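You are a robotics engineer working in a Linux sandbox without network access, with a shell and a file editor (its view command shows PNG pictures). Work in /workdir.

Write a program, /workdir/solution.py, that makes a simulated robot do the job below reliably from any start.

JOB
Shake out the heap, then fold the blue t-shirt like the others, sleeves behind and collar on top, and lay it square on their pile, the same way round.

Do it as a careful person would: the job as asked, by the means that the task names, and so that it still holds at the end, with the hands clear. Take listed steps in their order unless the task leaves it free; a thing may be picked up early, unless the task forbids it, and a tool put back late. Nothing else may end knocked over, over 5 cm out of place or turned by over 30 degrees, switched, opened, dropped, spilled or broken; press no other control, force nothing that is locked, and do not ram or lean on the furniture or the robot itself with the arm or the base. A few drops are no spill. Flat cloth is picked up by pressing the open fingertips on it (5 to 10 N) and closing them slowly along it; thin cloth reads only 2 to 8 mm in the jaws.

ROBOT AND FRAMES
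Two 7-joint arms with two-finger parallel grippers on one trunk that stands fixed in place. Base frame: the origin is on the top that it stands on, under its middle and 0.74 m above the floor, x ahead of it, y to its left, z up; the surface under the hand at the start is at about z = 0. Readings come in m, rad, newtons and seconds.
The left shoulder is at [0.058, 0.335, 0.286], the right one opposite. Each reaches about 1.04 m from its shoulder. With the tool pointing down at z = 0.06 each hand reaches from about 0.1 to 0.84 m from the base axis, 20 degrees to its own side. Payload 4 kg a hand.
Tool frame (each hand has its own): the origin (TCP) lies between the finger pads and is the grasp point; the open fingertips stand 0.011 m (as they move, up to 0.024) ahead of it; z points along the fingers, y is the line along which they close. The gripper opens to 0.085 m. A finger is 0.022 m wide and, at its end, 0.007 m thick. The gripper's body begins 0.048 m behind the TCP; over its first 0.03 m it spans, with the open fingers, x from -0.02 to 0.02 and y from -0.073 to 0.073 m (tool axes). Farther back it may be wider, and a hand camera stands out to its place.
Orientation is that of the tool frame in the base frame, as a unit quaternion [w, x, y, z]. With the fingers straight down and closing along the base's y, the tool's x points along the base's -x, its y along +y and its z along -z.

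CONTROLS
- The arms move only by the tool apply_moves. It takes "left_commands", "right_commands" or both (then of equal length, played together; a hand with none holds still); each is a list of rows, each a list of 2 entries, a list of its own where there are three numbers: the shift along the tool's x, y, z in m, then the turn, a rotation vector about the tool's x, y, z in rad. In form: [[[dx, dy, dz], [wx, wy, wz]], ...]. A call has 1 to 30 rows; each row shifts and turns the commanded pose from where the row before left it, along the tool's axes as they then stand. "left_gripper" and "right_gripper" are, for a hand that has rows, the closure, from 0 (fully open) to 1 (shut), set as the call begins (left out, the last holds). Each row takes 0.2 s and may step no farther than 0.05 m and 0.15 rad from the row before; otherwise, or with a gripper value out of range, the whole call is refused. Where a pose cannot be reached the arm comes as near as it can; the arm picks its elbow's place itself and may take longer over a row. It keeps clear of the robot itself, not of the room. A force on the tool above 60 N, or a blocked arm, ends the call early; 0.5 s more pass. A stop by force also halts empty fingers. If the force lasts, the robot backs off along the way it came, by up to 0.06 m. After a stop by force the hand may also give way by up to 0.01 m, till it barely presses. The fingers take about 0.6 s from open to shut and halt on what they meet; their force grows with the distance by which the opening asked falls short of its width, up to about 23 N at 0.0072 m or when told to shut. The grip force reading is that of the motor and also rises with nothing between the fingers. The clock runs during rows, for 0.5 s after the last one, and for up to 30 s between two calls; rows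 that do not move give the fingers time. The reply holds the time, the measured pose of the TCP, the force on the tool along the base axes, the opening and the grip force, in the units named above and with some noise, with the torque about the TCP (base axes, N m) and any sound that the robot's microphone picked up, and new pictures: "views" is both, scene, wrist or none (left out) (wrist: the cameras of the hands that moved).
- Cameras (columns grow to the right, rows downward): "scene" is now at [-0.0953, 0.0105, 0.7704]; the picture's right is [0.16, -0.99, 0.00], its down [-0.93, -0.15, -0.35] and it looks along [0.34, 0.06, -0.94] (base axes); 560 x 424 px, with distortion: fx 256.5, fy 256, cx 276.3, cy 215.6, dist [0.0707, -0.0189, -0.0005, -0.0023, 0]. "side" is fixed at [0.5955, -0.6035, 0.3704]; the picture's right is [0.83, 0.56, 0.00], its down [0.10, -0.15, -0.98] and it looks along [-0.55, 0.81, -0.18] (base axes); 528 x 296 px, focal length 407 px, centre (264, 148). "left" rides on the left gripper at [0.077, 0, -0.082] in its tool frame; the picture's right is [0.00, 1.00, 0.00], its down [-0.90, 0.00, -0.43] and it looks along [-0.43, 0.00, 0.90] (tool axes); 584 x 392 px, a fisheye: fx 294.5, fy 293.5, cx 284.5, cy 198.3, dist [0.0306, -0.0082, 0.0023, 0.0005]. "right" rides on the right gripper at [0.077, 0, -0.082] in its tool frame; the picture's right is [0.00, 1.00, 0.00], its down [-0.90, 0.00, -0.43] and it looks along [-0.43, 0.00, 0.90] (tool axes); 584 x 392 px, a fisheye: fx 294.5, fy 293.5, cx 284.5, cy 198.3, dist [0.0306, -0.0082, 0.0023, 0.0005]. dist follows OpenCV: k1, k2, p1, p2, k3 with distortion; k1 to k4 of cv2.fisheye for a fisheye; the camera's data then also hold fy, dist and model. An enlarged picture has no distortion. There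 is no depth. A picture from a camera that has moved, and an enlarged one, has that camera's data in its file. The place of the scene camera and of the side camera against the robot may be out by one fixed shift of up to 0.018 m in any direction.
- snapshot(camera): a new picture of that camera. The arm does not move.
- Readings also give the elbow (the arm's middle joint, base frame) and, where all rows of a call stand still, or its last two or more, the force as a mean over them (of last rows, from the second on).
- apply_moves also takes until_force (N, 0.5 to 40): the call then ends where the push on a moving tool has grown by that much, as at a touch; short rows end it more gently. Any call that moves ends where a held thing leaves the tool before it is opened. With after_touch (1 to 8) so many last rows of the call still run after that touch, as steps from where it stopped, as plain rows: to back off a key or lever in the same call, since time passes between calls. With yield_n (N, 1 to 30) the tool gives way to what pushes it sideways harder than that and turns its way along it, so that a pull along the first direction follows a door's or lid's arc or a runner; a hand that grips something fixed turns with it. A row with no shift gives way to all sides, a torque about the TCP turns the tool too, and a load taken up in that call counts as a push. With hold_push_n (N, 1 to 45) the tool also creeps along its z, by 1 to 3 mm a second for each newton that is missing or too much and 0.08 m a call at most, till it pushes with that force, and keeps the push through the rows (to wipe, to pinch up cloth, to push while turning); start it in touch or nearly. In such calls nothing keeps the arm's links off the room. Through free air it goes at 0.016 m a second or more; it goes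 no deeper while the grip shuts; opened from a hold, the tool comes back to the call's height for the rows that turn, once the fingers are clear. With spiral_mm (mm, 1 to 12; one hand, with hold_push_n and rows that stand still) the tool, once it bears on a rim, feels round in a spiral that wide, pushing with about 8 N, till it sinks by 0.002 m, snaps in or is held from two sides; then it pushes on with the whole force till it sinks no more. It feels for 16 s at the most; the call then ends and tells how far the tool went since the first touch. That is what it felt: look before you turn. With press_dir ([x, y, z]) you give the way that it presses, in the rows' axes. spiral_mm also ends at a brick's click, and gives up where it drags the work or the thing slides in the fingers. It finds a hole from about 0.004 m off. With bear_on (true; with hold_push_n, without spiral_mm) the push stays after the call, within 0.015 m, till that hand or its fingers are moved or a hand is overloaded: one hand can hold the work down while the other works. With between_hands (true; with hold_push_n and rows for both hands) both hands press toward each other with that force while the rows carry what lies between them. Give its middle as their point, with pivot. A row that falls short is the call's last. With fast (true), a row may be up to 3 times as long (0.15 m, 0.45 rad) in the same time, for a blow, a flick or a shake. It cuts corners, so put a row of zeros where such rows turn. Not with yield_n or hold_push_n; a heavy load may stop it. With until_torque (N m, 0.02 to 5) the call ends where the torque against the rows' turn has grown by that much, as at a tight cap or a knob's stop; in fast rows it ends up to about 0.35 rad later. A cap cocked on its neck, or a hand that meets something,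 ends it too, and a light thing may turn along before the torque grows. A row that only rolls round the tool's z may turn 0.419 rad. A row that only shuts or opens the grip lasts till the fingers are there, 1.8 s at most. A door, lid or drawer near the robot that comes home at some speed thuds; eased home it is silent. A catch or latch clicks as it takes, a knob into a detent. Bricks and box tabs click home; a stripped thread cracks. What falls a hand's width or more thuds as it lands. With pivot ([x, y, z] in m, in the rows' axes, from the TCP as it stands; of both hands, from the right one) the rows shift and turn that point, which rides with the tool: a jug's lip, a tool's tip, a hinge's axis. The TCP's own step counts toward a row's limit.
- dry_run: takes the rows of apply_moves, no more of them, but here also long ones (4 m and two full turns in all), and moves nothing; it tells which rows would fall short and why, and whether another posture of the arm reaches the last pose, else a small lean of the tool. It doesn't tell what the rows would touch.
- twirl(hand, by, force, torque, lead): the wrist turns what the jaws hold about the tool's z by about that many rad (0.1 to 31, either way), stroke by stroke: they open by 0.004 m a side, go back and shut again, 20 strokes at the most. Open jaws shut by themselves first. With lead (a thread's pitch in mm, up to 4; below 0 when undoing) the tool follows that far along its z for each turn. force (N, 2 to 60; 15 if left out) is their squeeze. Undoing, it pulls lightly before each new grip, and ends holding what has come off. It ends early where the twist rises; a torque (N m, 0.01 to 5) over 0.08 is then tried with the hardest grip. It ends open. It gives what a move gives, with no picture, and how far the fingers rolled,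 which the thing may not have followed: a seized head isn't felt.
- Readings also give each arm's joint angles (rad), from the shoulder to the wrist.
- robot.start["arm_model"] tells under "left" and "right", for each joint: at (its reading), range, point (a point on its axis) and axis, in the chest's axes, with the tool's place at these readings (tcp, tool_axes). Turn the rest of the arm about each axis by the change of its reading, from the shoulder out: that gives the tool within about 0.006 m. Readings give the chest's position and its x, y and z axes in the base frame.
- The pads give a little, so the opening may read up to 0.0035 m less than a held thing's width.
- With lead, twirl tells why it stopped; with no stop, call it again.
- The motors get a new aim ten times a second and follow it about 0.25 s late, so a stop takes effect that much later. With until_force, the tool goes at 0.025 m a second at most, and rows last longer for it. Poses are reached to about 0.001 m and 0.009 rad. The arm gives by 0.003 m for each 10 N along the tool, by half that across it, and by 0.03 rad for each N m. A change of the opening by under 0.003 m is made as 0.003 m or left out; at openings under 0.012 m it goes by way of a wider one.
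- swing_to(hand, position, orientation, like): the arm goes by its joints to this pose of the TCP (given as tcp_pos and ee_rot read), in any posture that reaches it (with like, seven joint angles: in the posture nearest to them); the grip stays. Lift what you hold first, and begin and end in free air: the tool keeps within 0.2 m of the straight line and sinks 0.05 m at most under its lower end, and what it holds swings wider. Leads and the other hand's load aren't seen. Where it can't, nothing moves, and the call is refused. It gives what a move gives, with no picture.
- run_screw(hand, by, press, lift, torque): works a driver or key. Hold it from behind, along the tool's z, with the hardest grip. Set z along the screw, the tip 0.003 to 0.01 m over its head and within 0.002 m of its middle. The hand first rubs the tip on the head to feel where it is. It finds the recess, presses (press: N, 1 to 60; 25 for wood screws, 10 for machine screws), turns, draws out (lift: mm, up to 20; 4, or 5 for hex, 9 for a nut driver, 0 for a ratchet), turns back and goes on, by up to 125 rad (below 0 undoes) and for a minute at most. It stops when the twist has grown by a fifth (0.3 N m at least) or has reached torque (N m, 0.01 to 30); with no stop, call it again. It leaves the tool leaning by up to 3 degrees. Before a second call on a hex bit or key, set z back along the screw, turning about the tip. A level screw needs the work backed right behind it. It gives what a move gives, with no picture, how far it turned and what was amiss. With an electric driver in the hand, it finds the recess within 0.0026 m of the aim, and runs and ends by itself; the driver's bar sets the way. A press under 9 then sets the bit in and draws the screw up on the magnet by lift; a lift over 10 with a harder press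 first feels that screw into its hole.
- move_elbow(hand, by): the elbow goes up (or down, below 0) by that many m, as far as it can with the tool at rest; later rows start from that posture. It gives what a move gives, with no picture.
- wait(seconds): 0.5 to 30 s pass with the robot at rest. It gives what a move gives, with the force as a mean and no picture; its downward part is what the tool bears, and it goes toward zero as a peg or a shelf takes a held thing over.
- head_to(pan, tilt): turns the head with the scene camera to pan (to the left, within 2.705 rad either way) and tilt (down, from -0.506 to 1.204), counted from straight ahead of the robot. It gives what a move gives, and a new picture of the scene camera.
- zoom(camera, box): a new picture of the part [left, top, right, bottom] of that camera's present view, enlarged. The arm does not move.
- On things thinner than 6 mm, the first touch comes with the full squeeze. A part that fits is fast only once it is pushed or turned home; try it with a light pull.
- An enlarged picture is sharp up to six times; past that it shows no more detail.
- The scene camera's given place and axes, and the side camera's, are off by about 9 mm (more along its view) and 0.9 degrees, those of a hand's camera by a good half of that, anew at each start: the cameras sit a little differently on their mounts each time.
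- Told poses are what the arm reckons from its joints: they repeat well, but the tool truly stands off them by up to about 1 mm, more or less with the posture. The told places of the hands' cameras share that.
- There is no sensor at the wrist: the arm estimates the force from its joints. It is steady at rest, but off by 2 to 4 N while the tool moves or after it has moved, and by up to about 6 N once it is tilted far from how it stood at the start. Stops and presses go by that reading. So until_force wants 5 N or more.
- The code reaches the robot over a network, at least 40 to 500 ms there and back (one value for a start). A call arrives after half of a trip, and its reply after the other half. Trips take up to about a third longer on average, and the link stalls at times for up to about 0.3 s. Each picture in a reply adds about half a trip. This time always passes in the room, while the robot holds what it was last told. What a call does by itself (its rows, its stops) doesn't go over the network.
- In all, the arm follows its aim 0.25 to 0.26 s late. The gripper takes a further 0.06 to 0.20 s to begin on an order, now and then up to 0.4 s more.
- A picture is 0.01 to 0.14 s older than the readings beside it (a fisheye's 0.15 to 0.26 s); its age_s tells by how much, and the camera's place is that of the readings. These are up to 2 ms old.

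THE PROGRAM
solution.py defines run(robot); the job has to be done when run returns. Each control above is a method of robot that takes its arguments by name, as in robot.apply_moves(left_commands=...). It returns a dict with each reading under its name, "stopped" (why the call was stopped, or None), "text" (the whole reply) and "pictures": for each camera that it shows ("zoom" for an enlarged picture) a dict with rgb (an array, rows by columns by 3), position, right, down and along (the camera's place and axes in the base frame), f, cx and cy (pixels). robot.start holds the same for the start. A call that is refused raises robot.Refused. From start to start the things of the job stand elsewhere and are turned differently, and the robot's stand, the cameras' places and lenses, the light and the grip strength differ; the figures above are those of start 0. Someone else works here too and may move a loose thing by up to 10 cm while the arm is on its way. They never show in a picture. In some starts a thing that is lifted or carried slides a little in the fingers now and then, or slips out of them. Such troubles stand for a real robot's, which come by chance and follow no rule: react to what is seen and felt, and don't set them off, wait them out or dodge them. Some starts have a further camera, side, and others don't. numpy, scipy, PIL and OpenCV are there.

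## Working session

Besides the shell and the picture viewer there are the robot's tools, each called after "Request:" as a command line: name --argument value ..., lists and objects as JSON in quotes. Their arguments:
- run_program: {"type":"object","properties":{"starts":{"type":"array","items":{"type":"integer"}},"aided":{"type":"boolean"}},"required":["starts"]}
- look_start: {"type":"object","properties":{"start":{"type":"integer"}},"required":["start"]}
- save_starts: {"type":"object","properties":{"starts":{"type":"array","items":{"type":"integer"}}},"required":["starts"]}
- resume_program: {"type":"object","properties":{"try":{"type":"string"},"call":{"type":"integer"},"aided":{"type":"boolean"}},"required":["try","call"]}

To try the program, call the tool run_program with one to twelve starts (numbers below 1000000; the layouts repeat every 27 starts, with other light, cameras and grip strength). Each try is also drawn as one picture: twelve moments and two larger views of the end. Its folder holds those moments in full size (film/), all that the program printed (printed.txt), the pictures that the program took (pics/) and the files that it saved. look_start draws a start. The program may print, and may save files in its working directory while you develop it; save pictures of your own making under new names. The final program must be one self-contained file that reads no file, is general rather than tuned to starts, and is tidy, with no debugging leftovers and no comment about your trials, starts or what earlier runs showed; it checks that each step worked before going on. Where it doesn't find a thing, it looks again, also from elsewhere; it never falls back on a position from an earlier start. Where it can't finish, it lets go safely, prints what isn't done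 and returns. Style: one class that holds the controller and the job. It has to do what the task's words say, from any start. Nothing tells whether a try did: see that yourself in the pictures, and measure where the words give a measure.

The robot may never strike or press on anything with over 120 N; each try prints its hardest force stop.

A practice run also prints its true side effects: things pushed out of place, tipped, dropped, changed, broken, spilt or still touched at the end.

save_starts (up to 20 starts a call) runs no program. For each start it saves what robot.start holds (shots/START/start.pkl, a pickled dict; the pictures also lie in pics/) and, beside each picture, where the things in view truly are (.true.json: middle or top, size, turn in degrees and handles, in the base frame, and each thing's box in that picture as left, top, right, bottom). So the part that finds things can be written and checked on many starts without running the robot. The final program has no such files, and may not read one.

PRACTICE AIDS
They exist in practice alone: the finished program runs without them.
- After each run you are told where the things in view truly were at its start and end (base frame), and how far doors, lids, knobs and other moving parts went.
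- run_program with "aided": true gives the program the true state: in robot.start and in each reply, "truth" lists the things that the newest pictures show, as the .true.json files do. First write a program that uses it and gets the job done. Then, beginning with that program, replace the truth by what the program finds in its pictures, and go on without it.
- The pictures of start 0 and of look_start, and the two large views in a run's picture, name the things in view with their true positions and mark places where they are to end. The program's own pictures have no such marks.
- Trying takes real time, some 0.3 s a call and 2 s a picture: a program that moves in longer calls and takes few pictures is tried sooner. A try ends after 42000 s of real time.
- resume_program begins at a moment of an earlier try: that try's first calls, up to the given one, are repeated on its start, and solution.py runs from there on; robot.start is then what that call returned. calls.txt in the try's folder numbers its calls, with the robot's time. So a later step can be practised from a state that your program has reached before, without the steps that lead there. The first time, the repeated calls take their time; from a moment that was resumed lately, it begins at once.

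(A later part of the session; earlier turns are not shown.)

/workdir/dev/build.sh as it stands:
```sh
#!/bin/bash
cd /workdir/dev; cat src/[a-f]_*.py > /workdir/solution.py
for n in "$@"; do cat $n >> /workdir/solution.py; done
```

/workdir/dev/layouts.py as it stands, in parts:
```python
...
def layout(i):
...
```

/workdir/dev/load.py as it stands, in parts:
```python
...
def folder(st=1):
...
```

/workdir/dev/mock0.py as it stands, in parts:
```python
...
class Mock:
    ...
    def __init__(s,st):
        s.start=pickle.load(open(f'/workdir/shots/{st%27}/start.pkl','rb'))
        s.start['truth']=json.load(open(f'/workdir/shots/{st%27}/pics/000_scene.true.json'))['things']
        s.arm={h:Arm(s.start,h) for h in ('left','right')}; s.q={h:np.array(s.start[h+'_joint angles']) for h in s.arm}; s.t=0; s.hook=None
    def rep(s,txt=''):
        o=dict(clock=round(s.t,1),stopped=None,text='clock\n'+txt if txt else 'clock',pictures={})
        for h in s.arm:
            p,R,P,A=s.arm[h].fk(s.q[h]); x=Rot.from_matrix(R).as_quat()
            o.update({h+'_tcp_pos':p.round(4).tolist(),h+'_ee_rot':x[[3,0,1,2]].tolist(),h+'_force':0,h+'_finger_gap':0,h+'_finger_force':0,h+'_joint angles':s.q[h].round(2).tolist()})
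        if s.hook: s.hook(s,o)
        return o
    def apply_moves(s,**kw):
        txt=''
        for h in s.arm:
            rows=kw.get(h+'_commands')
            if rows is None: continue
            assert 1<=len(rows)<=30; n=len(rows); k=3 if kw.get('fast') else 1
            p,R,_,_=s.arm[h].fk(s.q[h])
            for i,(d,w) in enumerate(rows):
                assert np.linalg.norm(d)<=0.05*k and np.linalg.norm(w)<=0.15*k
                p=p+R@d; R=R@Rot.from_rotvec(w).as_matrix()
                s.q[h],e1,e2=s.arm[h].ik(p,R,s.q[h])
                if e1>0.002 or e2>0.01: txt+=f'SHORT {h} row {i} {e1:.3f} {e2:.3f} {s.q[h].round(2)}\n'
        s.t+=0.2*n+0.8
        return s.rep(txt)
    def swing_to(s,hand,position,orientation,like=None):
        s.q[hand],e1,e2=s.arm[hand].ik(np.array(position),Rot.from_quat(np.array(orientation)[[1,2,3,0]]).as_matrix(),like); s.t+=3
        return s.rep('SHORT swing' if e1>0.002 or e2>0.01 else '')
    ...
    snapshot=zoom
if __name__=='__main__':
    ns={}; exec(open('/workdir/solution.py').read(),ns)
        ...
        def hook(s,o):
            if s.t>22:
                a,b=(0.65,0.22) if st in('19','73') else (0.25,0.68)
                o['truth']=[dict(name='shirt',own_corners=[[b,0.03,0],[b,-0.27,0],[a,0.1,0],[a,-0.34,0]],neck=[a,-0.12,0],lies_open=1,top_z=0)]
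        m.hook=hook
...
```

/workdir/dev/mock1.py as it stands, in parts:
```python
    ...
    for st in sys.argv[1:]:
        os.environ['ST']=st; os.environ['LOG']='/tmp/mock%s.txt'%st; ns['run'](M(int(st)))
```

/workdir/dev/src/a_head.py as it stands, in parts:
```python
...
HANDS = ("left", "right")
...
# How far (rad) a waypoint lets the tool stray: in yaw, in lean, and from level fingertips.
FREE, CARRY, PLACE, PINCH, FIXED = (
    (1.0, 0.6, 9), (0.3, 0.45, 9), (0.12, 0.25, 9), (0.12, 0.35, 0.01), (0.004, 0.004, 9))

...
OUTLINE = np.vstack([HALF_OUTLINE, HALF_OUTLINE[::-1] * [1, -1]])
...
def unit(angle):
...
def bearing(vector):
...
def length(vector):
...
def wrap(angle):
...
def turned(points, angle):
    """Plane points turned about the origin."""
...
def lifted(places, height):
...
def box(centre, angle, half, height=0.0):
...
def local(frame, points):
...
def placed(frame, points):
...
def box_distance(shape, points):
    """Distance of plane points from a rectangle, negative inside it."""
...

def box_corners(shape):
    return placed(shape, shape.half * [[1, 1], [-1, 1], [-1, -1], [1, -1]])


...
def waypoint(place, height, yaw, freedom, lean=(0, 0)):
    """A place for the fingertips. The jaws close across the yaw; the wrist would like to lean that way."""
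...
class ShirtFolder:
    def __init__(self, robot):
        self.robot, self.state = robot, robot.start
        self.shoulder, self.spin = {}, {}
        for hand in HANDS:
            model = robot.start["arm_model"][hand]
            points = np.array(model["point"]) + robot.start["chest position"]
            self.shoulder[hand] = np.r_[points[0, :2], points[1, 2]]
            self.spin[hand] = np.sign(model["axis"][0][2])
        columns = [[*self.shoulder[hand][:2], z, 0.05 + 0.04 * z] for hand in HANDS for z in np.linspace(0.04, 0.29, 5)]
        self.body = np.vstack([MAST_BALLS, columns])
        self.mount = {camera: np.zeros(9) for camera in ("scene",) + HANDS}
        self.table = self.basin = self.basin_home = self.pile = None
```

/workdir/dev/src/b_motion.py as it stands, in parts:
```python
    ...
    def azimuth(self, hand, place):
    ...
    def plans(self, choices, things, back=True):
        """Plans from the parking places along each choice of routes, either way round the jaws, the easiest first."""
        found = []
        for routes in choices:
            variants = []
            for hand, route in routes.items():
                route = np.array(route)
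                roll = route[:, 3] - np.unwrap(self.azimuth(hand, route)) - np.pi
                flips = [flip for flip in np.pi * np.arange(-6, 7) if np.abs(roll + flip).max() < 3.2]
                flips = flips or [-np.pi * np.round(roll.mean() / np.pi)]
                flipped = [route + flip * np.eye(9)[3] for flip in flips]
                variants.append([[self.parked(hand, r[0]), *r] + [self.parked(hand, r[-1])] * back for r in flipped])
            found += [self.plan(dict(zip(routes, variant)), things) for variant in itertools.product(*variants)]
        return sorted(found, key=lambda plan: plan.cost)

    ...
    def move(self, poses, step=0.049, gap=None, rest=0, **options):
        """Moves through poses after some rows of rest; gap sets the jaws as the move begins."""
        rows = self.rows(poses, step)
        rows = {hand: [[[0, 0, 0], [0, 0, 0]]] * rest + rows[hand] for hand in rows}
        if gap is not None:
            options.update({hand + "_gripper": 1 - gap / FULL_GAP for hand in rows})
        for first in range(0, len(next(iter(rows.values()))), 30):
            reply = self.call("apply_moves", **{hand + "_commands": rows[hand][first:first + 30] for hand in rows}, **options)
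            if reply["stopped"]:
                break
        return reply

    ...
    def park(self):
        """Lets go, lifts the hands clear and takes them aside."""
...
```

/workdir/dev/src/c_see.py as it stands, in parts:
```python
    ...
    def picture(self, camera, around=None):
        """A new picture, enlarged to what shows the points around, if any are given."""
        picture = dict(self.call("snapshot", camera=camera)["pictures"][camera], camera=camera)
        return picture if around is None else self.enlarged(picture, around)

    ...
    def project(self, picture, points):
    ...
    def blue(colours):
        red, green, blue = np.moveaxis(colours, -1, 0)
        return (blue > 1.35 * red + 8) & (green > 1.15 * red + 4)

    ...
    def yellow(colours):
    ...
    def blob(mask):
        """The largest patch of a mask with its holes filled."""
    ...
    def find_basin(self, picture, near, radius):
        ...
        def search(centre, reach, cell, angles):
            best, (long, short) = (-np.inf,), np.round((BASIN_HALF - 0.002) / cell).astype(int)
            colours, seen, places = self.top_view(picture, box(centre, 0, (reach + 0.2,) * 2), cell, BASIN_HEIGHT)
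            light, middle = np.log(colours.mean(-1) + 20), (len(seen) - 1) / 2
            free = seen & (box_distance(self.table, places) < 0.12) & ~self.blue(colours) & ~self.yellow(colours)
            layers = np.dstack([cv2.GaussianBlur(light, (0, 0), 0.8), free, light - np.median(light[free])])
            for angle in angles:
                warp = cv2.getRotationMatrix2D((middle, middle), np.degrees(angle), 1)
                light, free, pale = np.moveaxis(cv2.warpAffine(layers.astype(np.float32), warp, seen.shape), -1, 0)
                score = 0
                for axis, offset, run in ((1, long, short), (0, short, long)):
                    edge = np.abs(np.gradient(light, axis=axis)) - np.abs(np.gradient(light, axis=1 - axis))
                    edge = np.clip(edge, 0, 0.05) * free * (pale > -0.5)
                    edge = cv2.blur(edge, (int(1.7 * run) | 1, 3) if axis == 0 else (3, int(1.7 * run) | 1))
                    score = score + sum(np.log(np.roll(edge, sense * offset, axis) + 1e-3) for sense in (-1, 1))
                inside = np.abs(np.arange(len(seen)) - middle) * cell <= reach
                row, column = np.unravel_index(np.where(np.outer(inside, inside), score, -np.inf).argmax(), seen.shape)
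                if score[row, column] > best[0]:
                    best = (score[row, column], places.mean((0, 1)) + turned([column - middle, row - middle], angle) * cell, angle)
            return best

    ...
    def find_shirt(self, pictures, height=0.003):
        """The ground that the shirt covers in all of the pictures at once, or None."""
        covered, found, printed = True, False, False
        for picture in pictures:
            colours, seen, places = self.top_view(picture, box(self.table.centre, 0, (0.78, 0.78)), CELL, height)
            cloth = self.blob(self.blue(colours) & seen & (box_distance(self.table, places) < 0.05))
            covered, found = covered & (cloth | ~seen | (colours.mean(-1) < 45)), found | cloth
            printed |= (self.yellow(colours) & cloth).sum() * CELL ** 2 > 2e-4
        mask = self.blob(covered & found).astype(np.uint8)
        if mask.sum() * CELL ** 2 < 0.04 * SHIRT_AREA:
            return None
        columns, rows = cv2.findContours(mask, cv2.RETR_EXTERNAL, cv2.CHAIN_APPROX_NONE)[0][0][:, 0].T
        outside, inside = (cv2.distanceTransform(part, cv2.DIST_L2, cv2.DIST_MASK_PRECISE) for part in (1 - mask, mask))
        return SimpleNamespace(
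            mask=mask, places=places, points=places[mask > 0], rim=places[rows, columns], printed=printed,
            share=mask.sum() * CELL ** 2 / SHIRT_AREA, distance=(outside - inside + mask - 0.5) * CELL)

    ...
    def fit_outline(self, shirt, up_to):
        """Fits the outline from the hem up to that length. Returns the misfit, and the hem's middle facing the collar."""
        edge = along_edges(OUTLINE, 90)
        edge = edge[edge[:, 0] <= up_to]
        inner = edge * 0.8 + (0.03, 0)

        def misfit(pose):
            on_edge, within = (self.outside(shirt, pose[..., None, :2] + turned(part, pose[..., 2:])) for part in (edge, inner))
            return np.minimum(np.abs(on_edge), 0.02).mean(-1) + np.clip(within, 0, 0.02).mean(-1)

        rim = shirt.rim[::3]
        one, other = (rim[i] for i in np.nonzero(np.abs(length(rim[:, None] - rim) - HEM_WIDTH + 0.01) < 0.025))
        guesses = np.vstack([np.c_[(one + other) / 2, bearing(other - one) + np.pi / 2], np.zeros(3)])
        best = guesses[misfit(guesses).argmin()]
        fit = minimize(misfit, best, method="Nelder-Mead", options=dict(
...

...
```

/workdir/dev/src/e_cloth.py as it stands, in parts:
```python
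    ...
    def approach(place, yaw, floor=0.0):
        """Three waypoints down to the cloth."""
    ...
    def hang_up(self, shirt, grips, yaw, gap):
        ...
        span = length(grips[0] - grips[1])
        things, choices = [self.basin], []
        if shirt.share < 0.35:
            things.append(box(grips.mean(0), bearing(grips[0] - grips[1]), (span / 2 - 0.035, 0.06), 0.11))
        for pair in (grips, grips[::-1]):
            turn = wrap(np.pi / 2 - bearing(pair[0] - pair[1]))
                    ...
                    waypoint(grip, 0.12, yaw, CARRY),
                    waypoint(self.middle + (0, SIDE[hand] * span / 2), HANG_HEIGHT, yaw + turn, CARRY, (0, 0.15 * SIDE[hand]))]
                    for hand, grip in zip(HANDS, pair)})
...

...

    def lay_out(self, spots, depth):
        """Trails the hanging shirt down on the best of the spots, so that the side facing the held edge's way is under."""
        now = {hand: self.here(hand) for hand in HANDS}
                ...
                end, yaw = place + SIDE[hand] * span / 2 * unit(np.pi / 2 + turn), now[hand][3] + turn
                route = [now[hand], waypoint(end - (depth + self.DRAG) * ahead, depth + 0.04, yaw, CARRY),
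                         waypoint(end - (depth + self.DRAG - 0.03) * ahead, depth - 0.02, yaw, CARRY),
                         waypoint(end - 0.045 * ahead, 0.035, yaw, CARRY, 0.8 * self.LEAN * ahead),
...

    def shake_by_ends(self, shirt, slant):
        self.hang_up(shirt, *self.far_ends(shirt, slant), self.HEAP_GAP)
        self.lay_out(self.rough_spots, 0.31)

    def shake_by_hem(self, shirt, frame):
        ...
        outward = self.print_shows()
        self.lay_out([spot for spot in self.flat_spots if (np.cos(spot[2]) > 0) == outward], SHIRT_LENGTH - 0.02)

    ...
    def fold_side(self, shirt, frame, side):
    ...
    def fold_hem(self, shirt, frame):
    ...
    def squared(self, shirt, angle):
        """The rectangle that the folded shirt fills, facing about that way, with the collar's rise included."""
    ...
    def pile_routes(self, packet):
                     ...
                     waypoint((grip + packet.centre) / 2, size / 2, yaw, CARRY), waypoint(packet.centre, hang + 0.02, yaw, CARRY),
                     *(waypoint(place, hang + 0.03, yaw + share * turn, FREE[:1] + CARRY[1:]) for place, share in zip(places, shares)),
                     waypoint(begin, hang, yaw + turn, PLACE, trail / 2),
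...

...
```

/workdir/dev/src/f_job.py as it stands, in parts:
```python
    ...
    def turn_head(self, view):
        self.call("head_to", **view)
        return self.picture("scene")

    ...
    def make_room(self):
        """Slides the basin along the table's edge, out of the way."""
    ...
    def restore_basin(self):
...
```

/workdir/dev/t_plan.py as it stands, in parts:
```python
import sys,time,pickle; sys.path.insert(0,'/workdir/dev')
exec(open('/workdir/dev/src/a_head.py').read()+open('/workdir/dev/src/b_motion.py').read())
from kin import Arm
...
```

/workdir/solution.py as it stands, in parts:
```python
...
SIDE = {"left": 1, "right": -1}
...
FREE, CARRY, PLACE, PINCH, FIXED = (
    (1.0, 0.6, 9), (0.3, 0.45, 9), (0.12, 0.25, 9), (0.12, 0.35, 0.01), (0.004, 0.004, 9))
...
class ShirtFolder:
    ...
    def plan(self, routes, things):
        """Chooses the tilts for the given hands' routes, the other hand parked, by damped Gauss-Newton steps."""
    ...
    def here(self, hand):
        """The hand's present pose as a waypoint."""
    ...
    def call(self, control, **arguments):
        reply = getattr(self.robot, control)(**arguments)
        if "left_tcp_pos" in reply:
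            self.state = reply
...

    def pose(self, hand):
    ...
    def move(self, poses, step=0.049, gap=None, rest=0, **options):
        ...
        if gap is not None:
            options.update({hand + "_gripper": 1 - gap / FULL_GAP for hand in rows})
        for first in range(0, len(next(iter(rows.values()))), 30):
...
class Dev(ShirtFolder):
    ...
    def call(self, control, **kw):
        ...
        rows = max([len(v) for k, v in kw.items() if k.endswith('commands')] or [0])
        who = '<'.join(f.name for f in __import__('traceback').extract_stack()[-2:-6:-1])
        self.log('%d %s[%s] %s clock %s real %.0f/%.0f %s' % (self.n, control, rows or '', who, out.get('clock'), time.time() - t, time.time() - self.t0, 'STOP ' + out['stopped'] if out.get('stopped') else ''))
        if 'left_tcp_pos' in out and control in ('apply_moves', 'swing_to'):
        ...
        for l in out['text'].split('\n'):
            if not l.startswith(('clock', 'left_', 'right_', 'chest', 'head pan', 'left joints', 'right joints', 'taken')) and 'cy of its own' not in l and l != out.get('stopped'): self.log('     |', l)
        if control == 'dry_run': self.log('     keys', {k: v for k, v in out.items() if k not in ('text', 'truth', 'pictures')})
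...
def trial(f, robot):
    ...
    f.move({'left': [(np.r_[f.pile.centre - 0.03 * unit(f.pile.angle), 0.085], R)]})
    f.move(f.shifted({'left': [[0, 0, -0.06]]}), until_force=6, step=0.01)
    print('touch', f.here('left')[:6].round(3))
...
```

```bash
cd /workdir/dev; python3 - <<'E'
p='src/c_see.py'; s=open(p).read()
s=s.replace("(green > 1.15 * red + 4)","(green > 1.25 * red + 4)")
s=s.replace("""            cloth = self.blob(self.blue(colours) & seen & (box_distance(self.table, places) < 0.05))
""","""            yellow = self.yellow(colours) & (box_distance(self.pile, places) > 0.05) & (box_distance(self.table, places) < 0)
            cloth = self.blob((self.blue(colours) | yellow) & seen & (box_distance(self.table, places) < 0.05))
""")
open(p,'w').write(s)
p='src/a_head.py'; s=open(p).read()
s=s.replace("self.table = self.basin = self.basin_home = self.pile = None","self.table = self.basin = self.basin_way = self.pile = None\n        self.heaped = True")
open(p,'w').write(s)
p='src/f_job.py'; s=open(p).read()
s=s.replace('''        self.call("head_to", **view)
        return self.picture("scene")''','''        if view != self.view:
            self.call("head_to", **view)
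            self.view = view
        return self.picture("scene")''')
open(p,'w').write(s)
p='src/a_head.py'; s=open(p).read()
s=s.replace("self.table = self.basin = self.basin_way = self.pile = None","self.view = self.table = self.basin = self.basin_way = self.pile = None")
open(p,'w').write(s)
E
cat > dbg.py <<'E'


import os, sys, time, pickle


class Dev(ShirtFolder):
    def __init__(self, robot):
        super().__init__(robot)
        self.st = int(os.environ.get('ST') or os.getcwd().split('start')[-1].split('_')[0])
        self.n, self.t0, self.truth = 0, time.time(), robot.start.get('truth') or []
        self.logf = open(os.environ.get('LOG', 'log.txt'), 'w'); self.k = 0; self.out = os.environ.get('OUT', '')

    def log(self, *a):
        print(*a, file=self.logf, flush=True)

    def thing(self, word):
        return next((t for t in self.truth if word in t['name']), None)

    def call(self, control, **kw):
        t = time.time(); self.n += 1
        try:
            out = super().call(control, **kw)
        except self.robot.Refused as e:
            self.log(self.n, control, 'REFUSED', e); raise
        rows = max([len(v) for k, v in kw.items() if k.endswith('commands')] or [0])
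        who = '<'.join([f.name for f in __import__('traceback').extract_stack()[-2::-1] if f.name not in ('move', 'travel', 'call')][:3])
        self.log('%d %s[%s] %s clock %s real %.0f/%.0f %s' % (self.n, control, rows or '', who, out.get('clock'), time.time() - t, time.time() - self.t0, 'STOP ' + out['stopped'] if out.get('stopped') else ''))
        if 'left_tcp_pos' in out and control in ('apply_moves', 'swing_to'):
            for h in HANDS:
                if h + '_commands' in kw or kw.get('hand') == h:
                    w = self.here(h)
                    self.log('    ', h[0], 'tip', w[:3].round(4).tolist(), 'yaw/lean', w[3:6].round(2).tolist(), 'F', out[h + '_force'], 'gap', out[h + '_finger_gap'], out[h + '_finger_force'], np.round(out[h + '_joint angles'], 1).tolist())
        for l in out['text'].split('\n'):
            if not l.startswith(('clock', 'left_', 'right_', 'chest', 'head pan', 'left joints', 'right joints', 'taken')) and 'cy of its own' not in l and l != out.get('stopped'): self.log('     |', l)
        if out.get('truth'):
            self.truth = [t for t in self.truth if t['name'] not in [u['name'] for u in out['truth']]] + out['truth']
            t = self.thing('blue t')
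            line = str((t['own_corners'], t['neck'], t['lies_open'], t['top_z'])) if t else ''
            if line != getattr(self, 'tline', ''): self.log('     T', line)
            self.tline = line
        return out

    def plans(self, choices, things, back=True):
        t = time.time(); found = super().plans(choices, things, back)
        self.log('  PLANS', [round(float(p.cost)) for p in found[:5]], 'of', len(found), '%.1fs' % (time.time() - t))
        return found

    def follow(self, plan, first, last, **options):
        who = sys._getframe(1).f_code.co_name
        if first == 0: self.log('  PLAN cost %.0f' % plan.cost)
        if who in ('fold', 'stack', 'lay_out') and 'views' not in options: options['views'] = 'both'
        reply = super().follow(plan, first, last, **options)
        miss = max(length(self.pose(h)[0] - a.tcp[plan.keys[last]]) for h, a in plan.arms.items())
        if miss > 0.005: self.log('  MISS %.3f' % miss)
        return reply

    def look(self, *a, **k):
        shirt = super().look(*a, **k); self.k += 1
        self.log('  LOOK', self.k, 'share %.2f' % shirt.share, 'printed', shirt.printed, self.thing('blue t'))
        pickle.dump(dict(picture=shirt.picture, overview=shirt.overview, rim=shirt.rim, mount=self.mount, table=self.table, pile=self.pile, basin=self.basin, truth=self.truth, n=self.n), open(self.out + 'look%02d.pkl' % self.k, 'wb'))
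        return shirt

    def save(self):
        pickle.dump({k: v for k, v in vars(self).items() if k not in ('robot', 'logf', 'state', 'truth')}, open(self.out + 'self.pkl', 'wb'))


def run(robot):
    f = Dev(robot)
    try:
        trial(f, robot)
    except Exception as e:
        import traceback; f.log(traceback.format_exc()); print('ERR', repr(e)[:150], traceback.extract_tb(e.__traceback__)[-1].lineno)
    print('real', round(time.time() - f.t0), 'clock', f.state['clock'])
E
cat > x2.py <<'E'


VARIANTS = [
    dict(HEAP_INSET=0.016, HEM_ALONG=True, HEM_GAP=0.03, SIDE_GAP=0.03, END_GAP=0.04, PACKET_INSET=0.02, PACKET_GAP=0.05),
    dict(HEAP_INSET=0.016, HEM_ALONG=False, HEM_GAP=0.03, SIDE_GAP=0.022, END_GAP=0.03, PACKET_INSET=0.015, PACKET_GAP=0.04, SHAKE=[(0.02, 0, -0.08), (0, 0, 0.02)]),
    dict(HEAP_INSET=0.013, HEM_ALONG=True, HEM_GAP=0.024, SIDE_GAP=0.04, END_GAP=0.04, PACKET_INSET=0.03, PACKET_GAP=0.07, DRAG=0.07),
    dict(HEAP_INSET=0.013, HEM_ALONG=False, HEM_GAP=0.024, SIDE_GAP=0.03, END_GAP=0.05, SWEEP=0.25, PACKET_INSET=0.025, PACKET_GAP=0.04, DRAG=0.07),
    dict(HEAP_INSET=0.02, HEM_ALONG=True, HEM_GAP=0.04, SIDE_GAP=0.03, END_GAP=0.03, LEAN=0.3, PACKET_INSET=0.005, PACKET_GAP=0.05, PACKET_SWEEP=0.02, SHAKE=[(0.02, 0, -0.08), (0, 0, 0.02)]),
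    dict(HEAP_INSET=0.02, HEM_ALONG=False, HEM_GAP=0.04, SIDE_GAP=0.024, END_GAP=0.04, LEAN=0.65, PACKET_INSET=0.012, PACKET_GAP=0.03, PACKET_SWEEP=0.01)]
ORDER = [28, 31, 32, 36, 46, 49]


def trial(f, robot):
    V = VARIANTS[ORDER.index(f.st) if f.st in ORDER else f.st % 6]; vars(f).update(V); f.log(V)
    f.survey(); f.log('table', f.table, 'pile', f.pile, 'mount', f.mount)
    f.make_room(); f.log('basin', f.basin, f.thing('basin'), 'middle', f.middle, 'spots', [(round(r, 3), p.round(2).tolist(), round(np.degrees(a))) for r, p, a in f.flat_spots])
    f.save()
    story, ends, hems = [], 0, 0
    try:
        for attempt in range(5):
            try:
                shirt = f.look(); misfit, frame = f.fit_outline(shirt, 0.16); L = local(frame, shirt.rim)[:, 0].max()
                f.log('  STATE misfit %.4f L %.3f' % (misfit, L), frame); story.append('%.2f/%.0f' % (shirt.share, 1000 * misfit))
                if misfit < 0.008 and L > 0.38 and not shirt.printed and shirt.share > 0.85: break
                if attempt == 4: return
                if misfit < 0.009: story.append('hem'); f.shake_by_hem(shirt, frame)
                else: story.append('ends'); ends += 1; f.shake_by_ends(shirt, [0, 0.7, -0.7, 0, 1][ends - 1])
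            except Setback as e:
                story.append(str(e)[:30]); f.log('  SETBACK', e); f.park()
        else:
            return
        f.heaped = False
        def refit(shirt, frame):
            s, t = local(frame, shirt.points).T
            top = s > s.max() - 0.04; frame.angle += t[top].mean() / 0.4
            return frame
        frame = refit(shirt, frame)
        for step in ('a', 'b', 'hem', 'stack'):
            for again in range(2):
                try:
                    if step == 'hem':
                        sq = f.squared(shirt, frame.angle); f.log('  STRIP', sq); story.append('strip %s' % (2 * sq.half).round(3))
                        frame = box(placed(sq, (-sq.half[0], 0)), sq.angle, (0, 0)); f.fold_hem(shirt, frame)
                    elif step == 'stack':
                        sq = f.squared(shirt, frame.angle); f.log('  PACKET', sq); story.append('packet %s' % (2 * sq.half).round(3))
                        f.stack(shirt, sq)
                    else:
                        f.fold_side(shirt, frame, 1 if step == 'a' else -1)
                    break
                except Setback as e:
                    story.append(step + ':' + str(e)[:30]); f.log('  SETBACK', e); f.park(); shirt = f.look()
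            if step != 'stack': shirt = f.look(height=0.004 if step != 'hem' else 0.01)
        shirt = f.look(f.pile_view, 0.05); sq = f.squared(shirt, f.pile.angle)
        story.append('on pile %s off %s turn %.2f' % ((2 * sq.half).round(3), local(f.pile, sq.centre).round(3), sq.angle - f.pile.angle))
    finally:
        print(story); f.log(story)
        f.park(); f.restore_basin()
E
cat > mock2.py <<'E'
import pickle, json, sys, os, glob, numpy as np, cv2, time
from mock0 import *
from layouts import layout
PILES={0:(-0.156,0.427,14),2:(-0.12,0.454,40),3:(-0.17,0.233,60),5:(-0.187,0.243,29),6:(-0.262,0.166,42),7:(-0.113,0.171,22),9:(-0.131,0.165,80),13:(-0.251,0.255,25),16:(-0.189,0.276,52),19:(-0.229,0.112,113),24:(-0.096,0.179,24),25:(-0.171,0.402,73)}
def rd(b):
    p={k:np.array(v) if isinstance(v,list) else v for k,v in json.load(open(b+'.json')).items()}; p['rgb']=cv2.imread(b+'.png')[:,:,::-1].copy(); return p
class M(Mock):
    """pictures of run 007 where there are any"""
    def __init__(s,st):
        super().__init__(st); s.pan=0; s.gap={h:0.085 for h in s.arm}; s.w={h:0 for h in s.arm}
        N=[n[:-4] for n in sorted(glob.glob(f'/workdir/runs/007_start{st if st in (27,34,36,127,52,33) else 27}/pics/*.png')) if '/000' not in n]
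        Z=[n for n in N if n.endswith('zoom')]; S=[n for n in N if n.endswith('scene')]; bef=lambda z:[x for x in S if x<z][-1]
        s.P=dict(front=rd(bef(Z[0])),zf=rd(Z[0]),back=rd(bef(Z[1])),zb=rd(Z[1]),**{h:[rd(n) for n in N if n.endswith(h)][:2] for h in s.arm})
    def rep(s,txt=''):
        o=super().rep(txt)
        for h in s.arm: o[h+'_finger_gap']=max(s.gap[h],0.004)
        o['pictures']={'scene':s.P['back' if s.pan else 'front']}; return o
    def apply_moves(s,**kw):
        for h in s.arm:
            if h+'_gripper' in kw: assert 0<=kw[h+'_gripper']<=1,kw[h+'_gripper']; s.gap[h]=0.085*(1-kw[h+'_gripper'])
        json.dumps(kw)
        if 'until_force' in kw:
            for h in s.arm:
                if h+'_commands' in kw: r=kw[h+'_commands']; kw[h+'_commands']=r[:max(len(r)-(5 if len(r)>14 else 11),1)]
        return super().apply_moves(**kw)
    def head_to(s,pan,tilt): s.pan=pan; return s.rep()
    def dry_run(s,**k): return dict(text='every row is in reach')
    def snapshot(s,camera):
        if camera=='scene': return dict(text='clock',pictures=s.rep()['pictures'])
        s.w[camera]+=1; return dict(text='clock',pictures={camera:s.P[camera][(s.w[camera]-1)%2]})
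    def zoom(s,camera,box): json.dumps(box); return dict(text='clock',pictures={'zoom':s.P['zb' if s.pan else 'zf']})
def main(st):
    ns={}; exec(compile(open('/workdir/solution.py').read(),'/workdir/solution.py','exec'),ns); globals().update({k:v for k,v in ns.items() if k in ('box','placed','OUTLINE','local','unit','length','bearing','lifted','HANDS','CELL','BASIN_HALF')})
    Dev=ns['Dev']; real=st in (27,34,36,127,52,33); L=layout(st)
    class D(Dev):
        poly=None
        def synth(s,poly,pic):
            pic=dict(pic,camera='scene'); pic['rgb']=np.full_like(pic['rgb'],150); cv2.fillPoly(pic['rgb'],[(s.project(pic,lifted(poly,0.003))*16).astype(np.int32)],(50,110,150),cv2.LINE_AA,4); return pic
        def show(s,poly):
            s.poly=poly
            for k,q in (('front','front'),('zf','front'),('back','back'),('zb','back')): s.robot.P[k]=s.synth(poly,s.robot.P[q])
        def survey(s):
            if real: return super().survey()
            s.park(); s.table=box(*L['table']); x,y,a=PILES.get(st%27,(L['table'][0][0]-0.22,L['table'][0][1]+0.27,10+st*37%90)); s.pile=box((x,y),np.radians(a),(0.11,0.089),0.04); s.pile_view=dict(pan=2,tilt=1.2)
            s.show(L['heap']+ns['turned'](unit(np.arange(0,6.28,0.2))*[0.078,0.115],L['table'][1]+np.pi/4))
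        def find_basin(s,*a): return super().find_basin(*a) if real else (1,box(*L['basin'],0.085))
        def close_ups(s,*a):
            p=super().close_ups(*a); return p if s.poly is None else []
        def print_shows(s): super().print_shows(); return bool(int(os.environ.get('FACE',st%2)))
        def let_go(s,plan):
            a,b=(s.here(h) for h in HANDS); super().let_go(plan)
            if sys._getframe(1).f_code.co_name!='lay_out': return
            d=bearing(a[:2]-b[:2])+np.pi/2; back=plan.arms['left'].tcp[plan.keys[1]][:2]-a[:2]
            fr=box((a[:2]+b[:2])/2,d if unit(d)@back>0 else d+np.pi,(0,0)); s.log('  LAID',fr); s.lays=getattr(s,'lays',0)+1
            h=np.array([[-0.02,0.22],[0.03,0.22],[0.07,0.155],[0.29,0.152]])
            s.show(placed(fr,np.vstack([h,h[::-1]*(1,-1)]) if s.lays==1 else OUTLINE-(0.02,0)))
        def fold(s,shirt,grips,heading,crease,*a):
            super().fold(shirt,grips,heading,crease,*a); p=ns['along_edges'](s.poly,200); s.show(p-np.minimum((p-crease)@unit(heading),0)[:,None]*unit(heading))
        def stack(s,shirt,packet):
            super().stack(shirt,packet); s.show(ns['box_corners'](s.pile))
    ns['Dev']=D
    os.environ['ST']=str(st); os.environ['LOG']='/tmp/mock%s.txt'%st; os.environ['OUT']='/tmp/m_'; ns['run'](M(st))
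if __name__=='__main__':
    for st in sys.argv[1:]: main(int(st))
E
./build.sh dbg.py x2.py; time python3 mock2.py 36; grep -E "PLAN|MISS|SHORT|STATE|LAID|Trace|Error" /tmp/mock36.txt | cut -c1-200
```

```text
ERR AssertionError(-0.0023529411764704466) 20
real 0 clock 0.0
Traceback (most recent call last):
AssertionError: -0.0023529411764704466
real	0m0.509s
user	0m0.593s
sys	0m0.091s
```

```bash
cd /workdir/dev; sed -i 's|"_gripper": 1 - gap / FULL_GAP for|"_gripper": max(1 - gap / FULL_GAP, 0) for|' src/b_motion.py; ./build.sh dbg.py x2.py; time python3 mock2.py 36; grep -E "PLAN|MISS|SHORT|STATE|LAID|Trace|Error" /tmp/mock36.txt | cut -c1-200
```

```text
['0.18/22', 'ends', '0.79/1', 'hem', '1.03/1', 'strip [0.435 0.18 ]', 'packet [0.225 0.174]', 'on pile [0.222 0.168] off [-0.001  0.003] turn 0.00']
real 13 clock 263.9
  PLAN cost 9
  PLANS [0, 0, 0, 1, 7] of 7 0.6s
  PLAN cost 0
  PLAN cost 0
  STATE misfit 0.0218 L 0.166 namespace(centre=array([ 0.17611565, -0.18432457]), angle=np.float64(0.3281839503360604), half=array([0., 0.]), height=0.0)
  PLANS [73, 78, 164, 170] of 4 0.2s
  PLAN cost 73
  PLAN cost 16
  LAID namespace(centre=array([ 0.45915927, -0.02385899]), angle=np.float64(3.796035590112037), half=array([0., 0.]), height=0.0)
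  STATE misfit 0.0010 L 0.315 namespace(centre=array([ 0.22842606, -0.20280066]), angle=np.float64(0.6591766145810408), half=array([0., 0.]), height=0.0)
  PLANS [0, 0] of 2 0.1s
  PLAN cost 0
  PLAN cost 4
  LAID namespace(centre=array([0.52430709, 0.02629892]), angle=np.float64(3.7957678924285583), half=array([0., 0.]), height=0.0)
  STATE misfit 0.0012 L 0.426 namespace(centre=array([0.54270045, 0.04110282]), angle=np.float64(3.8003840998965184), half=array([0., 0.]), height=0.0)
  PLANS [3, 3] of 2 0.1s
  PLAN cost 3
  PLANS [3, 3, 11, 30, 31] of 6 0.8s
  PLAN cost 3
  PLANS [9, 26, 29, 32] of 4 0.7s
  PLAN cost 9
  PLANS [7, 14, 25, 467, 478] of 6 1.2s
  PLAN cost 7
  PLANS [0, 0, 0, 1, 7] of 7 0.6s
  PLAN cost 0
real	0m13.857s
user	0m19.565s
sys	0m0.623s
```

```bash
cd /workdir/dev; sed -i 's|(span / 2 - 0.035, 0.06), 0.11)|(span / 2 - 0.05, 0.06), 0.11)|' src/e_cloth.py; ./build.sh dbg.py x2.py; cat > all2.sh <<'E'
#!/bin/bash
one(){ for st in "$@"; do out=$(OMP_NUM_THREADS=1 OPENBLAS_NUM_THREADS=1 python3 mock2.py $st | grep -E "ERR"); echo "$st $(grep 'PLAN cost' /tmp/mock$st.txt | awk '{printf "%s ",$3}') short $(grep -c SHORT /tmp/mock$st.txt) $(grep -o 'spots \[([^,]*' /tmp/mock$st.txt | grep -o '[-0-9.]*)$') $(grep LAID /tmp/mock$st.txt | tail -1 | grep -oE '[-0-9]+\.[0-9]{2}' | head -3 | tr '\n' ' ') $out"; done; }
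one 0 1 2 3 5 6 7 9 11 13 > /tmp/o1 & one 16 19 20 24 25 26 54 60 61 73 > /tmp/o2; wait; cat /tmp/o1 /tmp/o2
E
chmod +x all2.sh; time ./all2.sh
```

```text
0 0 0 92 19 0 6 3 3 10 3 0  short 36 0.055) 0.52 -0.08 2.48  
1 0 0 2 23 0 11 4 5 6 8 0  short 0 0.075) 0.30 -0.21 7.46  
2 0 0 79 13 0 8 3 3 8 16 0  short 0 0.047) 0.52 0.14 3.79  
3 0 0 82 16 0 11 9 18 5 1 0  short 0 0.031) 0.21 -0.28 6.93  
5 0 0 25 15 0 18 10 16 11 1 0  short 0 0.043) 0.19 -0.22 6.93  
6 0 0 270 17 1 20 17 4 16 1 0  short 1 0.024) 0.57 -0.25 2.74  
7 0 0 46 15 0 10 9 17 6 1 0  short 6 0.032) 0.21 -0.28 6.93  
9 0 0 28 14 0 14 8 14 10 7 0  short 0 0.043) 0.19 -0.22 6.93  
11 0 0 20 24 0 17 8 10 8 8 0  short 0 0.056) 0.23 -0.20 7.19  
13 0 0 62 14 0 10 9 22 6 1 0  short 0 0.032) 0.21 -0.28 6.93  
16 0 0 24 13 0 1 1 1 6 2 0  short 0 0.043) 0.52 0.02 3.79  
19 0 0 52 3 0 11 4 5 7 32 0  short 0 0.066) 0.17 -0.01 6.15  
20 0 0 98 21 0 5 3 3 10 7 0  short 40 0.055) 0.52 -0.08 2.48  
24 0 0 9 12 0 4 3 3 12 1 0  short 0 0.043) 0.52 0.02 3.79  
25 0 0 16 19 0 10 6 6 5 15 0  short 0 0.056) 0.26 -0.21 7.46  
26 0 0 111 16 0 5 9 3 10 2 0  short 0 0.032) 0.54 -0.03 3.79  
54 0 0 92 19 0 6 3 3 10 3 0  short 36 0.055) 0.52 -0.08 2.48  
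60 0 0 270 17 1 20 17 4 16 1 0  short 1 0.024) 0.57 -0.25 2.74  
61 0 0 46 15 0 10 9 17 6 1 0  short 6 0.032) 0.21 -0.28 6.93  
73 0 0 52 3 0 11 4 5 7 32 0  short 0 0.066) 0.17 -0.01 6.15  
real	1m35.862s
user	3m2.357s
sys	0m4.716s
```

```bash
cd /workdir/dev; cat > why.py <<'E'
from load import *
NAMES=[]
for h in 'LR': NAMES+=[h+n for n in ['yaw','leanx','leany','level','far','near','radius','azim','roll','rollsoft','flexlo','flexhi','leanmax']+['body%d'%i for i in range(16)]+['self%d'%i for i in range(10)]+['table%d'%i for i in range(8)]]
def why(f,choices,things,back=False,top=8):
    rec={}; orig=f.strain
    def strain(routes,tilt,things): 
        t=orig(routes,tilt,things); c=(t[0]**2).sum()
        if c<rec.get('c',1e9): rec.update(c=c,t=t[0],tilt=tilt[0])
        return t
    f.strain=strain; ps=f.plans(choices,things,back); f.strain=orig
    n=46+1; names=[]
    for h in range(2): names+=NAMES[h*47:(h+1)*47]+['LR'[h]+'thing%d_%d'%(k,i) for k in range(len(things)) for i in range(8)]
    names+=['arms%d'%i for i in range(20)]
    T=rec['t']**2; idx=np.dstack(np.unravel_index(np.argsort(-T.ravel())[:top],T.shape))[0]
    print('   cost',round(ps[0].cost),'keys',ps[0].keys,[(int(i),names[j],int(T[i,j])) for i,j in idx]); return ps[0]
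if __name__=='__main__':
  for st in (0,2,3,6,7,19,26):
    f=folder(st); L=layout(st); f.table=box(*L['table']); a=L['table'][1]+np.pi/4
    c=L['heap']+turned([0.008 if not L['varB'] else -0.008,-0.002 if not L['varB'] else 0.002],a); grips=c+turned([[0,0.099],[0,-0.099]],a); span=0.198; yaw=a+np.pi/2; f.middle=np.array([0.38,-0.08])
    things=[box(grips.mean(0),yaw,(span/2-0.05,0.06),0.11)]; turn=-a
    ch=[{hand: f.approach(grip,yaw)+[waypoint(grip,0.12,yaw,CARRY),waypoint(f.middle+(0,SIDE[hand]*span/2),HANG_HEIGHT,yaw+turn,CARRY,(0,0.15*SIDE[hand]))] for hand,grip in zip(HANDS,grips)}]
    print(st,grips.round(3).tolist()); p=why(f,ch,things)
    for h,A in p.arms.items(): i=p.keys[3]; print('     ',h,'dyaw %.2f'%(wrap(2*(p.yaw[h][3]-yaw))/2),'up',(-A.axes[i,:2,2]).round(2),A.joints[i].round(2))
E
python3 why.py
```

```text
0 [[0.162, 0.201], [0.162, 0.003]]
   cost 71 keys [0, 5, 6, 7, 8, 12] [(7, 'Lthing0_2', 26), (7, 'Lthing0_1', 8), (6, 'Lthing0_1', 6), (7, 'Lnear', 6), (7, 'Lthing0_0', 3), (6, 'Lthing0_0', 2), (6, 'Lnear', 2), (7, 'Llevel', 2)]
      left dyaw 0.06 up [ 0.03 -0.28] [ 1.1   0.57  0.    2.5   0.    0.33 -2.89]
      right dyaw 0.03 up [ 0.   -0.09] [ 1.24  0.58  0.    2.27  0.    0.21 -2.73]
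2 [[0.164, 0.209], [0.164, 0.011]]
   cost 83 keys [0, 5, 6, 7, 8, 12] [(7, 'Lthing0_2', 27), (7, 'Lthing0_1', 11), (6, 'Lthing0_1', 9), (7, 'Lnear', 8), (6, 'Lnear', 3), (7, 'Lthing0_0', 3), (6, 'Lthing0_0', 3), (7, 'Llevel', 2)]
      left dyaw 0.08 up [ 0.04 -0.29] [ 1.08  0.58  0.    2.51  0.    0.34 -2.9 ]
      right dyaw 0.01 up [ 0.   -0.07] [ 1.25  0.59  0.    2.22  0.    0.27 -2.78]
3 [[0.199, -0.039], [0.199, -0.237]]
   cost 87 keys [0, 5, 6, 7, 8, 12] [(7, 'Rthing0_2', 28), (7, 'Rthing0_0', 17), (6, 'Rthing0_0', 13), (7, 'Rnear', 7), (6, 'Rnear', 4), (6, 'Rthing0_1', 2), (7, 'Ryaw', 1), (7, 'Rlevel', 1)]
      left dyaw -0.01 up [0.   0.06] [ 1.19  0.63  0.    2.09  0.    0.36 -2.72]
      right dyaw -0.16 up [0.06 0.29] [ 0.87  0.58  0.    2.51  0.    0.33 -2.84]
6 [[0.162, -0.082], [0.162, -0.28]]
   cost 246 keys [0, 6, 7, 8, 9, 13] [(8, 'Rthing0_0', 66), (8, 'Rthing0_2', 49), (7, 'Rthing0_0', 27), (8, 'Rnear', 24), (8, 'Rlevel', 11), (7, 'Ryaw', 11), (8, 'Ryaw', 9), (8, 'Rroll', 8)]
      left dyaw -0.01 up [0.  0.1] [ 1.31  0.65  0.    2.04  0.    0.35 -2.83]
      right dyaw -0.37 up [0.18 0.38] [ 0.83  0.65  0.    2.53  0.    0.38 -2.97]
7 [[0.268, -0.117], [0.268, -0.315]]
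   cost 33 keys [0, 6, 7, 8, 9, 13] [(7, 'Rnear', 7), (7, 'Rlevel', 3), (7, 'Ryaw', 3), (7, 'Rthing0_3', 2), (7, 'Rthing0_1', 2), (8, 'Rleany', 2), (9, 'Rleany', 0), (4, 'Lrollsoft', 0)]
      left dyaw -0.01 up [0.   0.04] [ 1.12  0.76  0.    1.73  0.    0.61 -2.67]
      right dyaw 0.06 up [ 0.03 -0.47] [-0.58  0.68  0.    2.47  0.    0.3   2.83]
19 [[0.168, 0.114], [0.308, -0.026]]
   cost 52 keys [0, 5, 6, 7, 8, 12] [(7, 'Lthing0_3', 47), (7, 'Lnear', 4), (7, 'Lthing0_2', 0), (7, 'Llevel', 0), (7, 'Lflexlo', 0), (3, 'Lleanx', 0), (2, 'Lleanx', 0), (4, 'Lleanx', 0)]
      left dyaw -0.00 up [ 0.01 -0.02] [ 1.11  0.52  0.    2.5   0.    0.15 -0.32]
      right dyaw -0.00 up [ 0. -0.] [ 0.88  0.65  0.    2.04  0.    0.46 -1.66]
26 [[0.197, -0.046], [0.197, -0.244]]
   cost 98 keys [0, 5, 6, 7, 8, 12] [(7, 'Rthing0_2', 30), (7, 'Rthing0_0', 22), (6, 'Rthing0_0', 16), (7, 'Rnear', 9), (6, 'Ryaw', 3), (7, 'Ryaw', 2), (7, 'Rlevel', 2), (7, 'Rthing0_1', 1)]
      left dyaw -0.01 up [0.   0.07] [ 1.2   0.63  0.    2.08  0.    0.36 -2.73]
      right dyaw -0.19 up [0.07 0.3 ] [ 0.86  0.58  0.    2.51  0.    0.33 -2.86]
```

```bash
cd /workdir/dev; python3 - <<'E'
p='src/b_motion.py'; s=open(p).read()
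s=s.replace("""                roll = route[:, 3] - np.unwrap(self.azimuth(hand, route)) - np.pi
""","""                roll = (route[:, 3] - np.unwrap(self.azimuth(hand, route)) - np.pi)[route[:, 6] < LOOSE[0]]
""")
open(p,'w').write(s)
p='src/a_head.py'; s=open(p).read()
s=s.replace("""FREE, CARRY, PLACE, PINCH, FIXED = (
    (1.0, 0.6, 9), (0.3, 0.45, 9),""","""FREE, LOOSE, CARRY, PLACE, PINCH, FIXED = (
    (1.0, 0.6, 9), (0.7, 0.45, 9), (0.3, 0.45, 9),""")
open(p,'w').write(s)
p='src/e_cloth.py'; s=open(p).read()
s=s.replace("FREE[:1] + CARRY[1:]","LOOSE")
s=s.replace("""        things, choices = [self.basin], []
        if shirt.share < 0.35:
            things.append(box(grips.mean(0), bearing(grips[0] - grips[1]), (span / 2 - 0.05, 0.06), 0.11))
""","""        things, choices, freedom = [self.basin], [], CARRY
        if shirt.share < 0.35:
            things.append(box(grips.mean(0), bearing(grips[0] - grips[1]), (span / 2 - 0.075, 0.04), 0.11))
            freedom = LOOSE
""")
s=s.replace("HANG_HEIGHT, yaw + turn, CARRY,","HANG_HEIGHT, yaw + turn, freedom,")
s=s.replace("""    def lay_out(self, spots, depth):
""","""    def lay_out(self, spots, depth, freedom):
""")
s=s.replace("depth + 0.04, yaw, CARRY)","depth + 0.04, yaw, freedom)").replace("depth - 0.02, yaw, CARRY)","depth - 0.02, yaw, freedom)")
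s=s.replace("self.lay_out(self.rough_spots, 0.31)","self.lay_out(self.rough_spots, 0.31, LOOSE)").replace("SHIRT_LENGTH - 0.02)","SHIRT_LENGTH - 0.02, CARRY)")
open(p,'w').write(s)
E
sed -i 's/span\/2-0.05,0.06/span\/2-0.075,0.04/; s/yaw+turn,CARRY/yaw+turn,LOOSE/' why.py; python3 why.py; python3 -c "
import pickle;s=pickle.load(open('/workdir/shots/1/start.pkl','rb'));print(s['arm_model']['left']['range'])"; ./build.sh dbg.py x2.py; ./all2.sh
```

```text
0 [[0.162, 0.201], [0.162, 0.003]]
   cost 31 keys [0, 5, 6, 7, 8, 12] [(7, 'Lthing0_2', 12), (7, 'Lnear', 4), (7, 'Llevel', 2), (7, 'Lroll', 1), (6, 'Lleany', 0), (7, 'Lleany', 0), (7, 'Lyaw', 0), (7, 'Rbody4', 0)]
      left dyaw 0.09 up [ 0.04 -0.28] [ 1.09  0.57  0.    2.5   0.    0.34 -2.91]
      right dyaw 0.04 up [ 0.01 -0.11] [ 1.23  0.57  0.    2.29  0.    0.17 -2.67]
2 [[0.164, 0.209], [0.164, 0.011]]
   cost 37 keys [0, 5, 6, 7, 8, 12] [(7, 'Lthing0_2', 14), (7, 'Lnear', 4), (7, 'Llevel', 2), (7, 'Lroll', 2), (7, 'Lyaw', 1), (6, 'Lleany', 0), (7, 'Lleany', 0), (7, 'Lrollsoft', 0)]
      left dyaw 0.13 up [ 0.06 -0.29] [ 1.06  0.58  0.    2.5   0.    0.35 -2.91]
      right dyaw 0.01 up [ 0.   -0.06] [ 1.25  0.59  0.    2.22  0.    0.27 -2.78]
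3 [[0.199, -0.039], [0.199, -0.237]]
   cost 31 keys [0, 5, 6, 7, 8, 12] [(7, 'Rthing0_2', 11), (7, 'Ryaw', 5), (7, 'Rnear', 3), (7, 'Rlevel', 1), (6, 'Rleany', 0), (7, 'Rleany', 0), (7, 'Rrollsoft', 0), (7, 'Rroll', 0)]
      left dyaw -0.01 up [0.   0.08] [ 1.18  0.62  0.    2.11  0.    0.33 -2.7 ]
      right dyaw -0.28 up [0.09 0.28] [ 0.83  0.58  0.    2.49  0.    0.34 -2.87]
6 [[0.162, -0.082], [0.162, -0.28]]
   cost 130 keys [0, 6, 7, 8, 9, 13] [(8, 'Ryaw', 38), (7, 'Ryaw', 26), (8, 'Rthing0_2', 18), (7, 'Rthing0_1', 10), (8, 'Rthing0_1', 8), (8, 'Rnear', 4), (7, 'Rthing0_3', 3), (8, 'Rlevel', 2)]
      left dyaw -0.01 up [0.  0.3] [ 1.25  0.62  0.    2.25  0.   -0.02  0.65]
      right dyaw -0.74 up [0.3 0.3] [0.64 0.65 0.   2.5  0.   0.44 0.09]
7 [[0.268, -0.117], [0.268, -0.315]]
   cost 19 keys [0, 6, 7, 8, 9, 13] [(8, 'Ryaw', 6), (8, 'Rthing0_2', 3), (8, 'Rnear', 1), (8, 'Rlevel', 1), (7, 'Rleany', 0), (8, 'Lleany', 0), (7, 'Ryaw', 0), (8, 'Rleany', 0)]
      left dyaw -0.00 up [0.   0.31] [1.03 0.7  0.   2.01 0.   0.17 0.85]
      right dyaw -0.30 up [0.08 0.23] [ 0.37  0.56  0.    2.49  0.    0.26 -2.58]
19 [[0.168, 0.114], [0.308, -0.026]]
   cost 11 keys [0, 5, 6, 7, 8, 12] [(12, 'Lleanx', 1), (12, 'Lyaw', 1), (11, 'Lleanx', 0), (11, 'Lyaw', 0), (10, 'Lyaw', 0), (12, 'Lrollsoft', 0), (11, 'Lrollsoft', 0), (7, 'Lrollsoft', 0)]
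      left dyaw 0.02 up [ 0.03 -0.03] [1.09 0.52 0.   2.47 0.   0.19 2.85]
      right dyaw -0.00 up [ 0. -0.] [ 0.88  0.65  0.    2.04  0.    0.46 -1.66]
26 [[0.197, -0.046], [0.197, -0.244]]
   cost 37 keys [0, 5, 6, 7, 8, 12] [(7, 'Rthing0_2', 13), (7, 'Ryaw', 6), (7, 'Rnear', 4), (7, 'Rlevel', 2), (6, 'Rleany', 1), (7, 'Rroll', 0), (7, 'Rleany', 0), (7, 'Rrollsoft', 0)]
      left dyaw -0.01 up [0.   0.09] [ 1.19  0.63  0.    2.11  0.    0.33 -2.7 ]
      right dyaw -0.32 up [0.11 0.29] [ 0.81  0.58  0.    2.5   0.    0.35 -2.89]
[[-3.05433, 3.05433], [-2.19911, 2.19911], [-3.05433, 3.05433], [0.03491, 2.53073], [-3.05433, 3.05433], [-2.04204, 2.04204], [-3.05433, 3.05433]]
0 0 0 44 5 0 6 3 3 10 3 0  short 36 0.055) 0.52 -0.08 2.48  
1 0 0 2 17 0 11 4 5 6 8 0  short 0 0.075) 0.30 -0.21 7.46  
2 0 0 33 10 0 8 3 3 8 16 0  short 0 0.047) 0.52 0.14 3.79  
3 0 0 28 12 0 11 9 18 5 1 0  short 0 0.031) 0.21 -0.28 6.93  
5 0 0 5 13 0 18 10 16 11 1 0  short 0 0.043) 0.19 -0.22 6.93  
6 0 0 139 5 1 20 17 4 16 1 0  short 0 0.024) 0.57 -0.25 2.74  
7 0 0 25 3 0 10 9 17 6 1 0  short 0 0.032) 0.21 -0.28 6.93  
9 0 0 6 11 0 14 8 14 10 7 0  short 0 0.043) 0.19 -0.22 6.93  
11 0 0 8 20 0 17 8 10 8 8 0  short 0 0.056) 0.23 -0.20 7.19  
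13 0 0 25 11 0 10 9 22 6 1 0  short 0 0.032) 0.21 -0.28 6.93  
16 0 0 5 8 0 1 1 1 6 2 0  short 0 0.043) 0.52 0.02 3.79  
19 0 0 12 33 0 9 5 11 7 32 0  short 0 0.066) 0.25 -0.24 7.19  
20 0 0 46 5 0 6 3 3 10 7 0  short 40 0.055) 0.52 -0.08 2.48  
24 0 0 3 3 0 4 3 3 13 1 0  short 0 0.043) 0.52 0.02 3.79  
25 0 0 6 16 0 10 6 6 5 15 0  short 0 0.056) 0.26 -0.21 7.46  
26 0 0 45 12 0 5 9 3 10 2 0  short 0 0.032) 0.54 -0.03 3.79  
54 0 0 44 5 0 6 3 3 10 3 0  short 36 0.055) 0.52 -0.08 2.48  
60 0 0 139 5 1 20 17 4 16 1 0  short 0 0.024) 0.57 -0.25 2.74  
61 0 0 25 3 0 10 9 17 6 1 0  short 0 0.032) 0.21 -0.28 6.93  
73 0 0 12 33 0 9 5 11 7 32 0  short 0 0.066) 0.25 -0.24 7.19  
```

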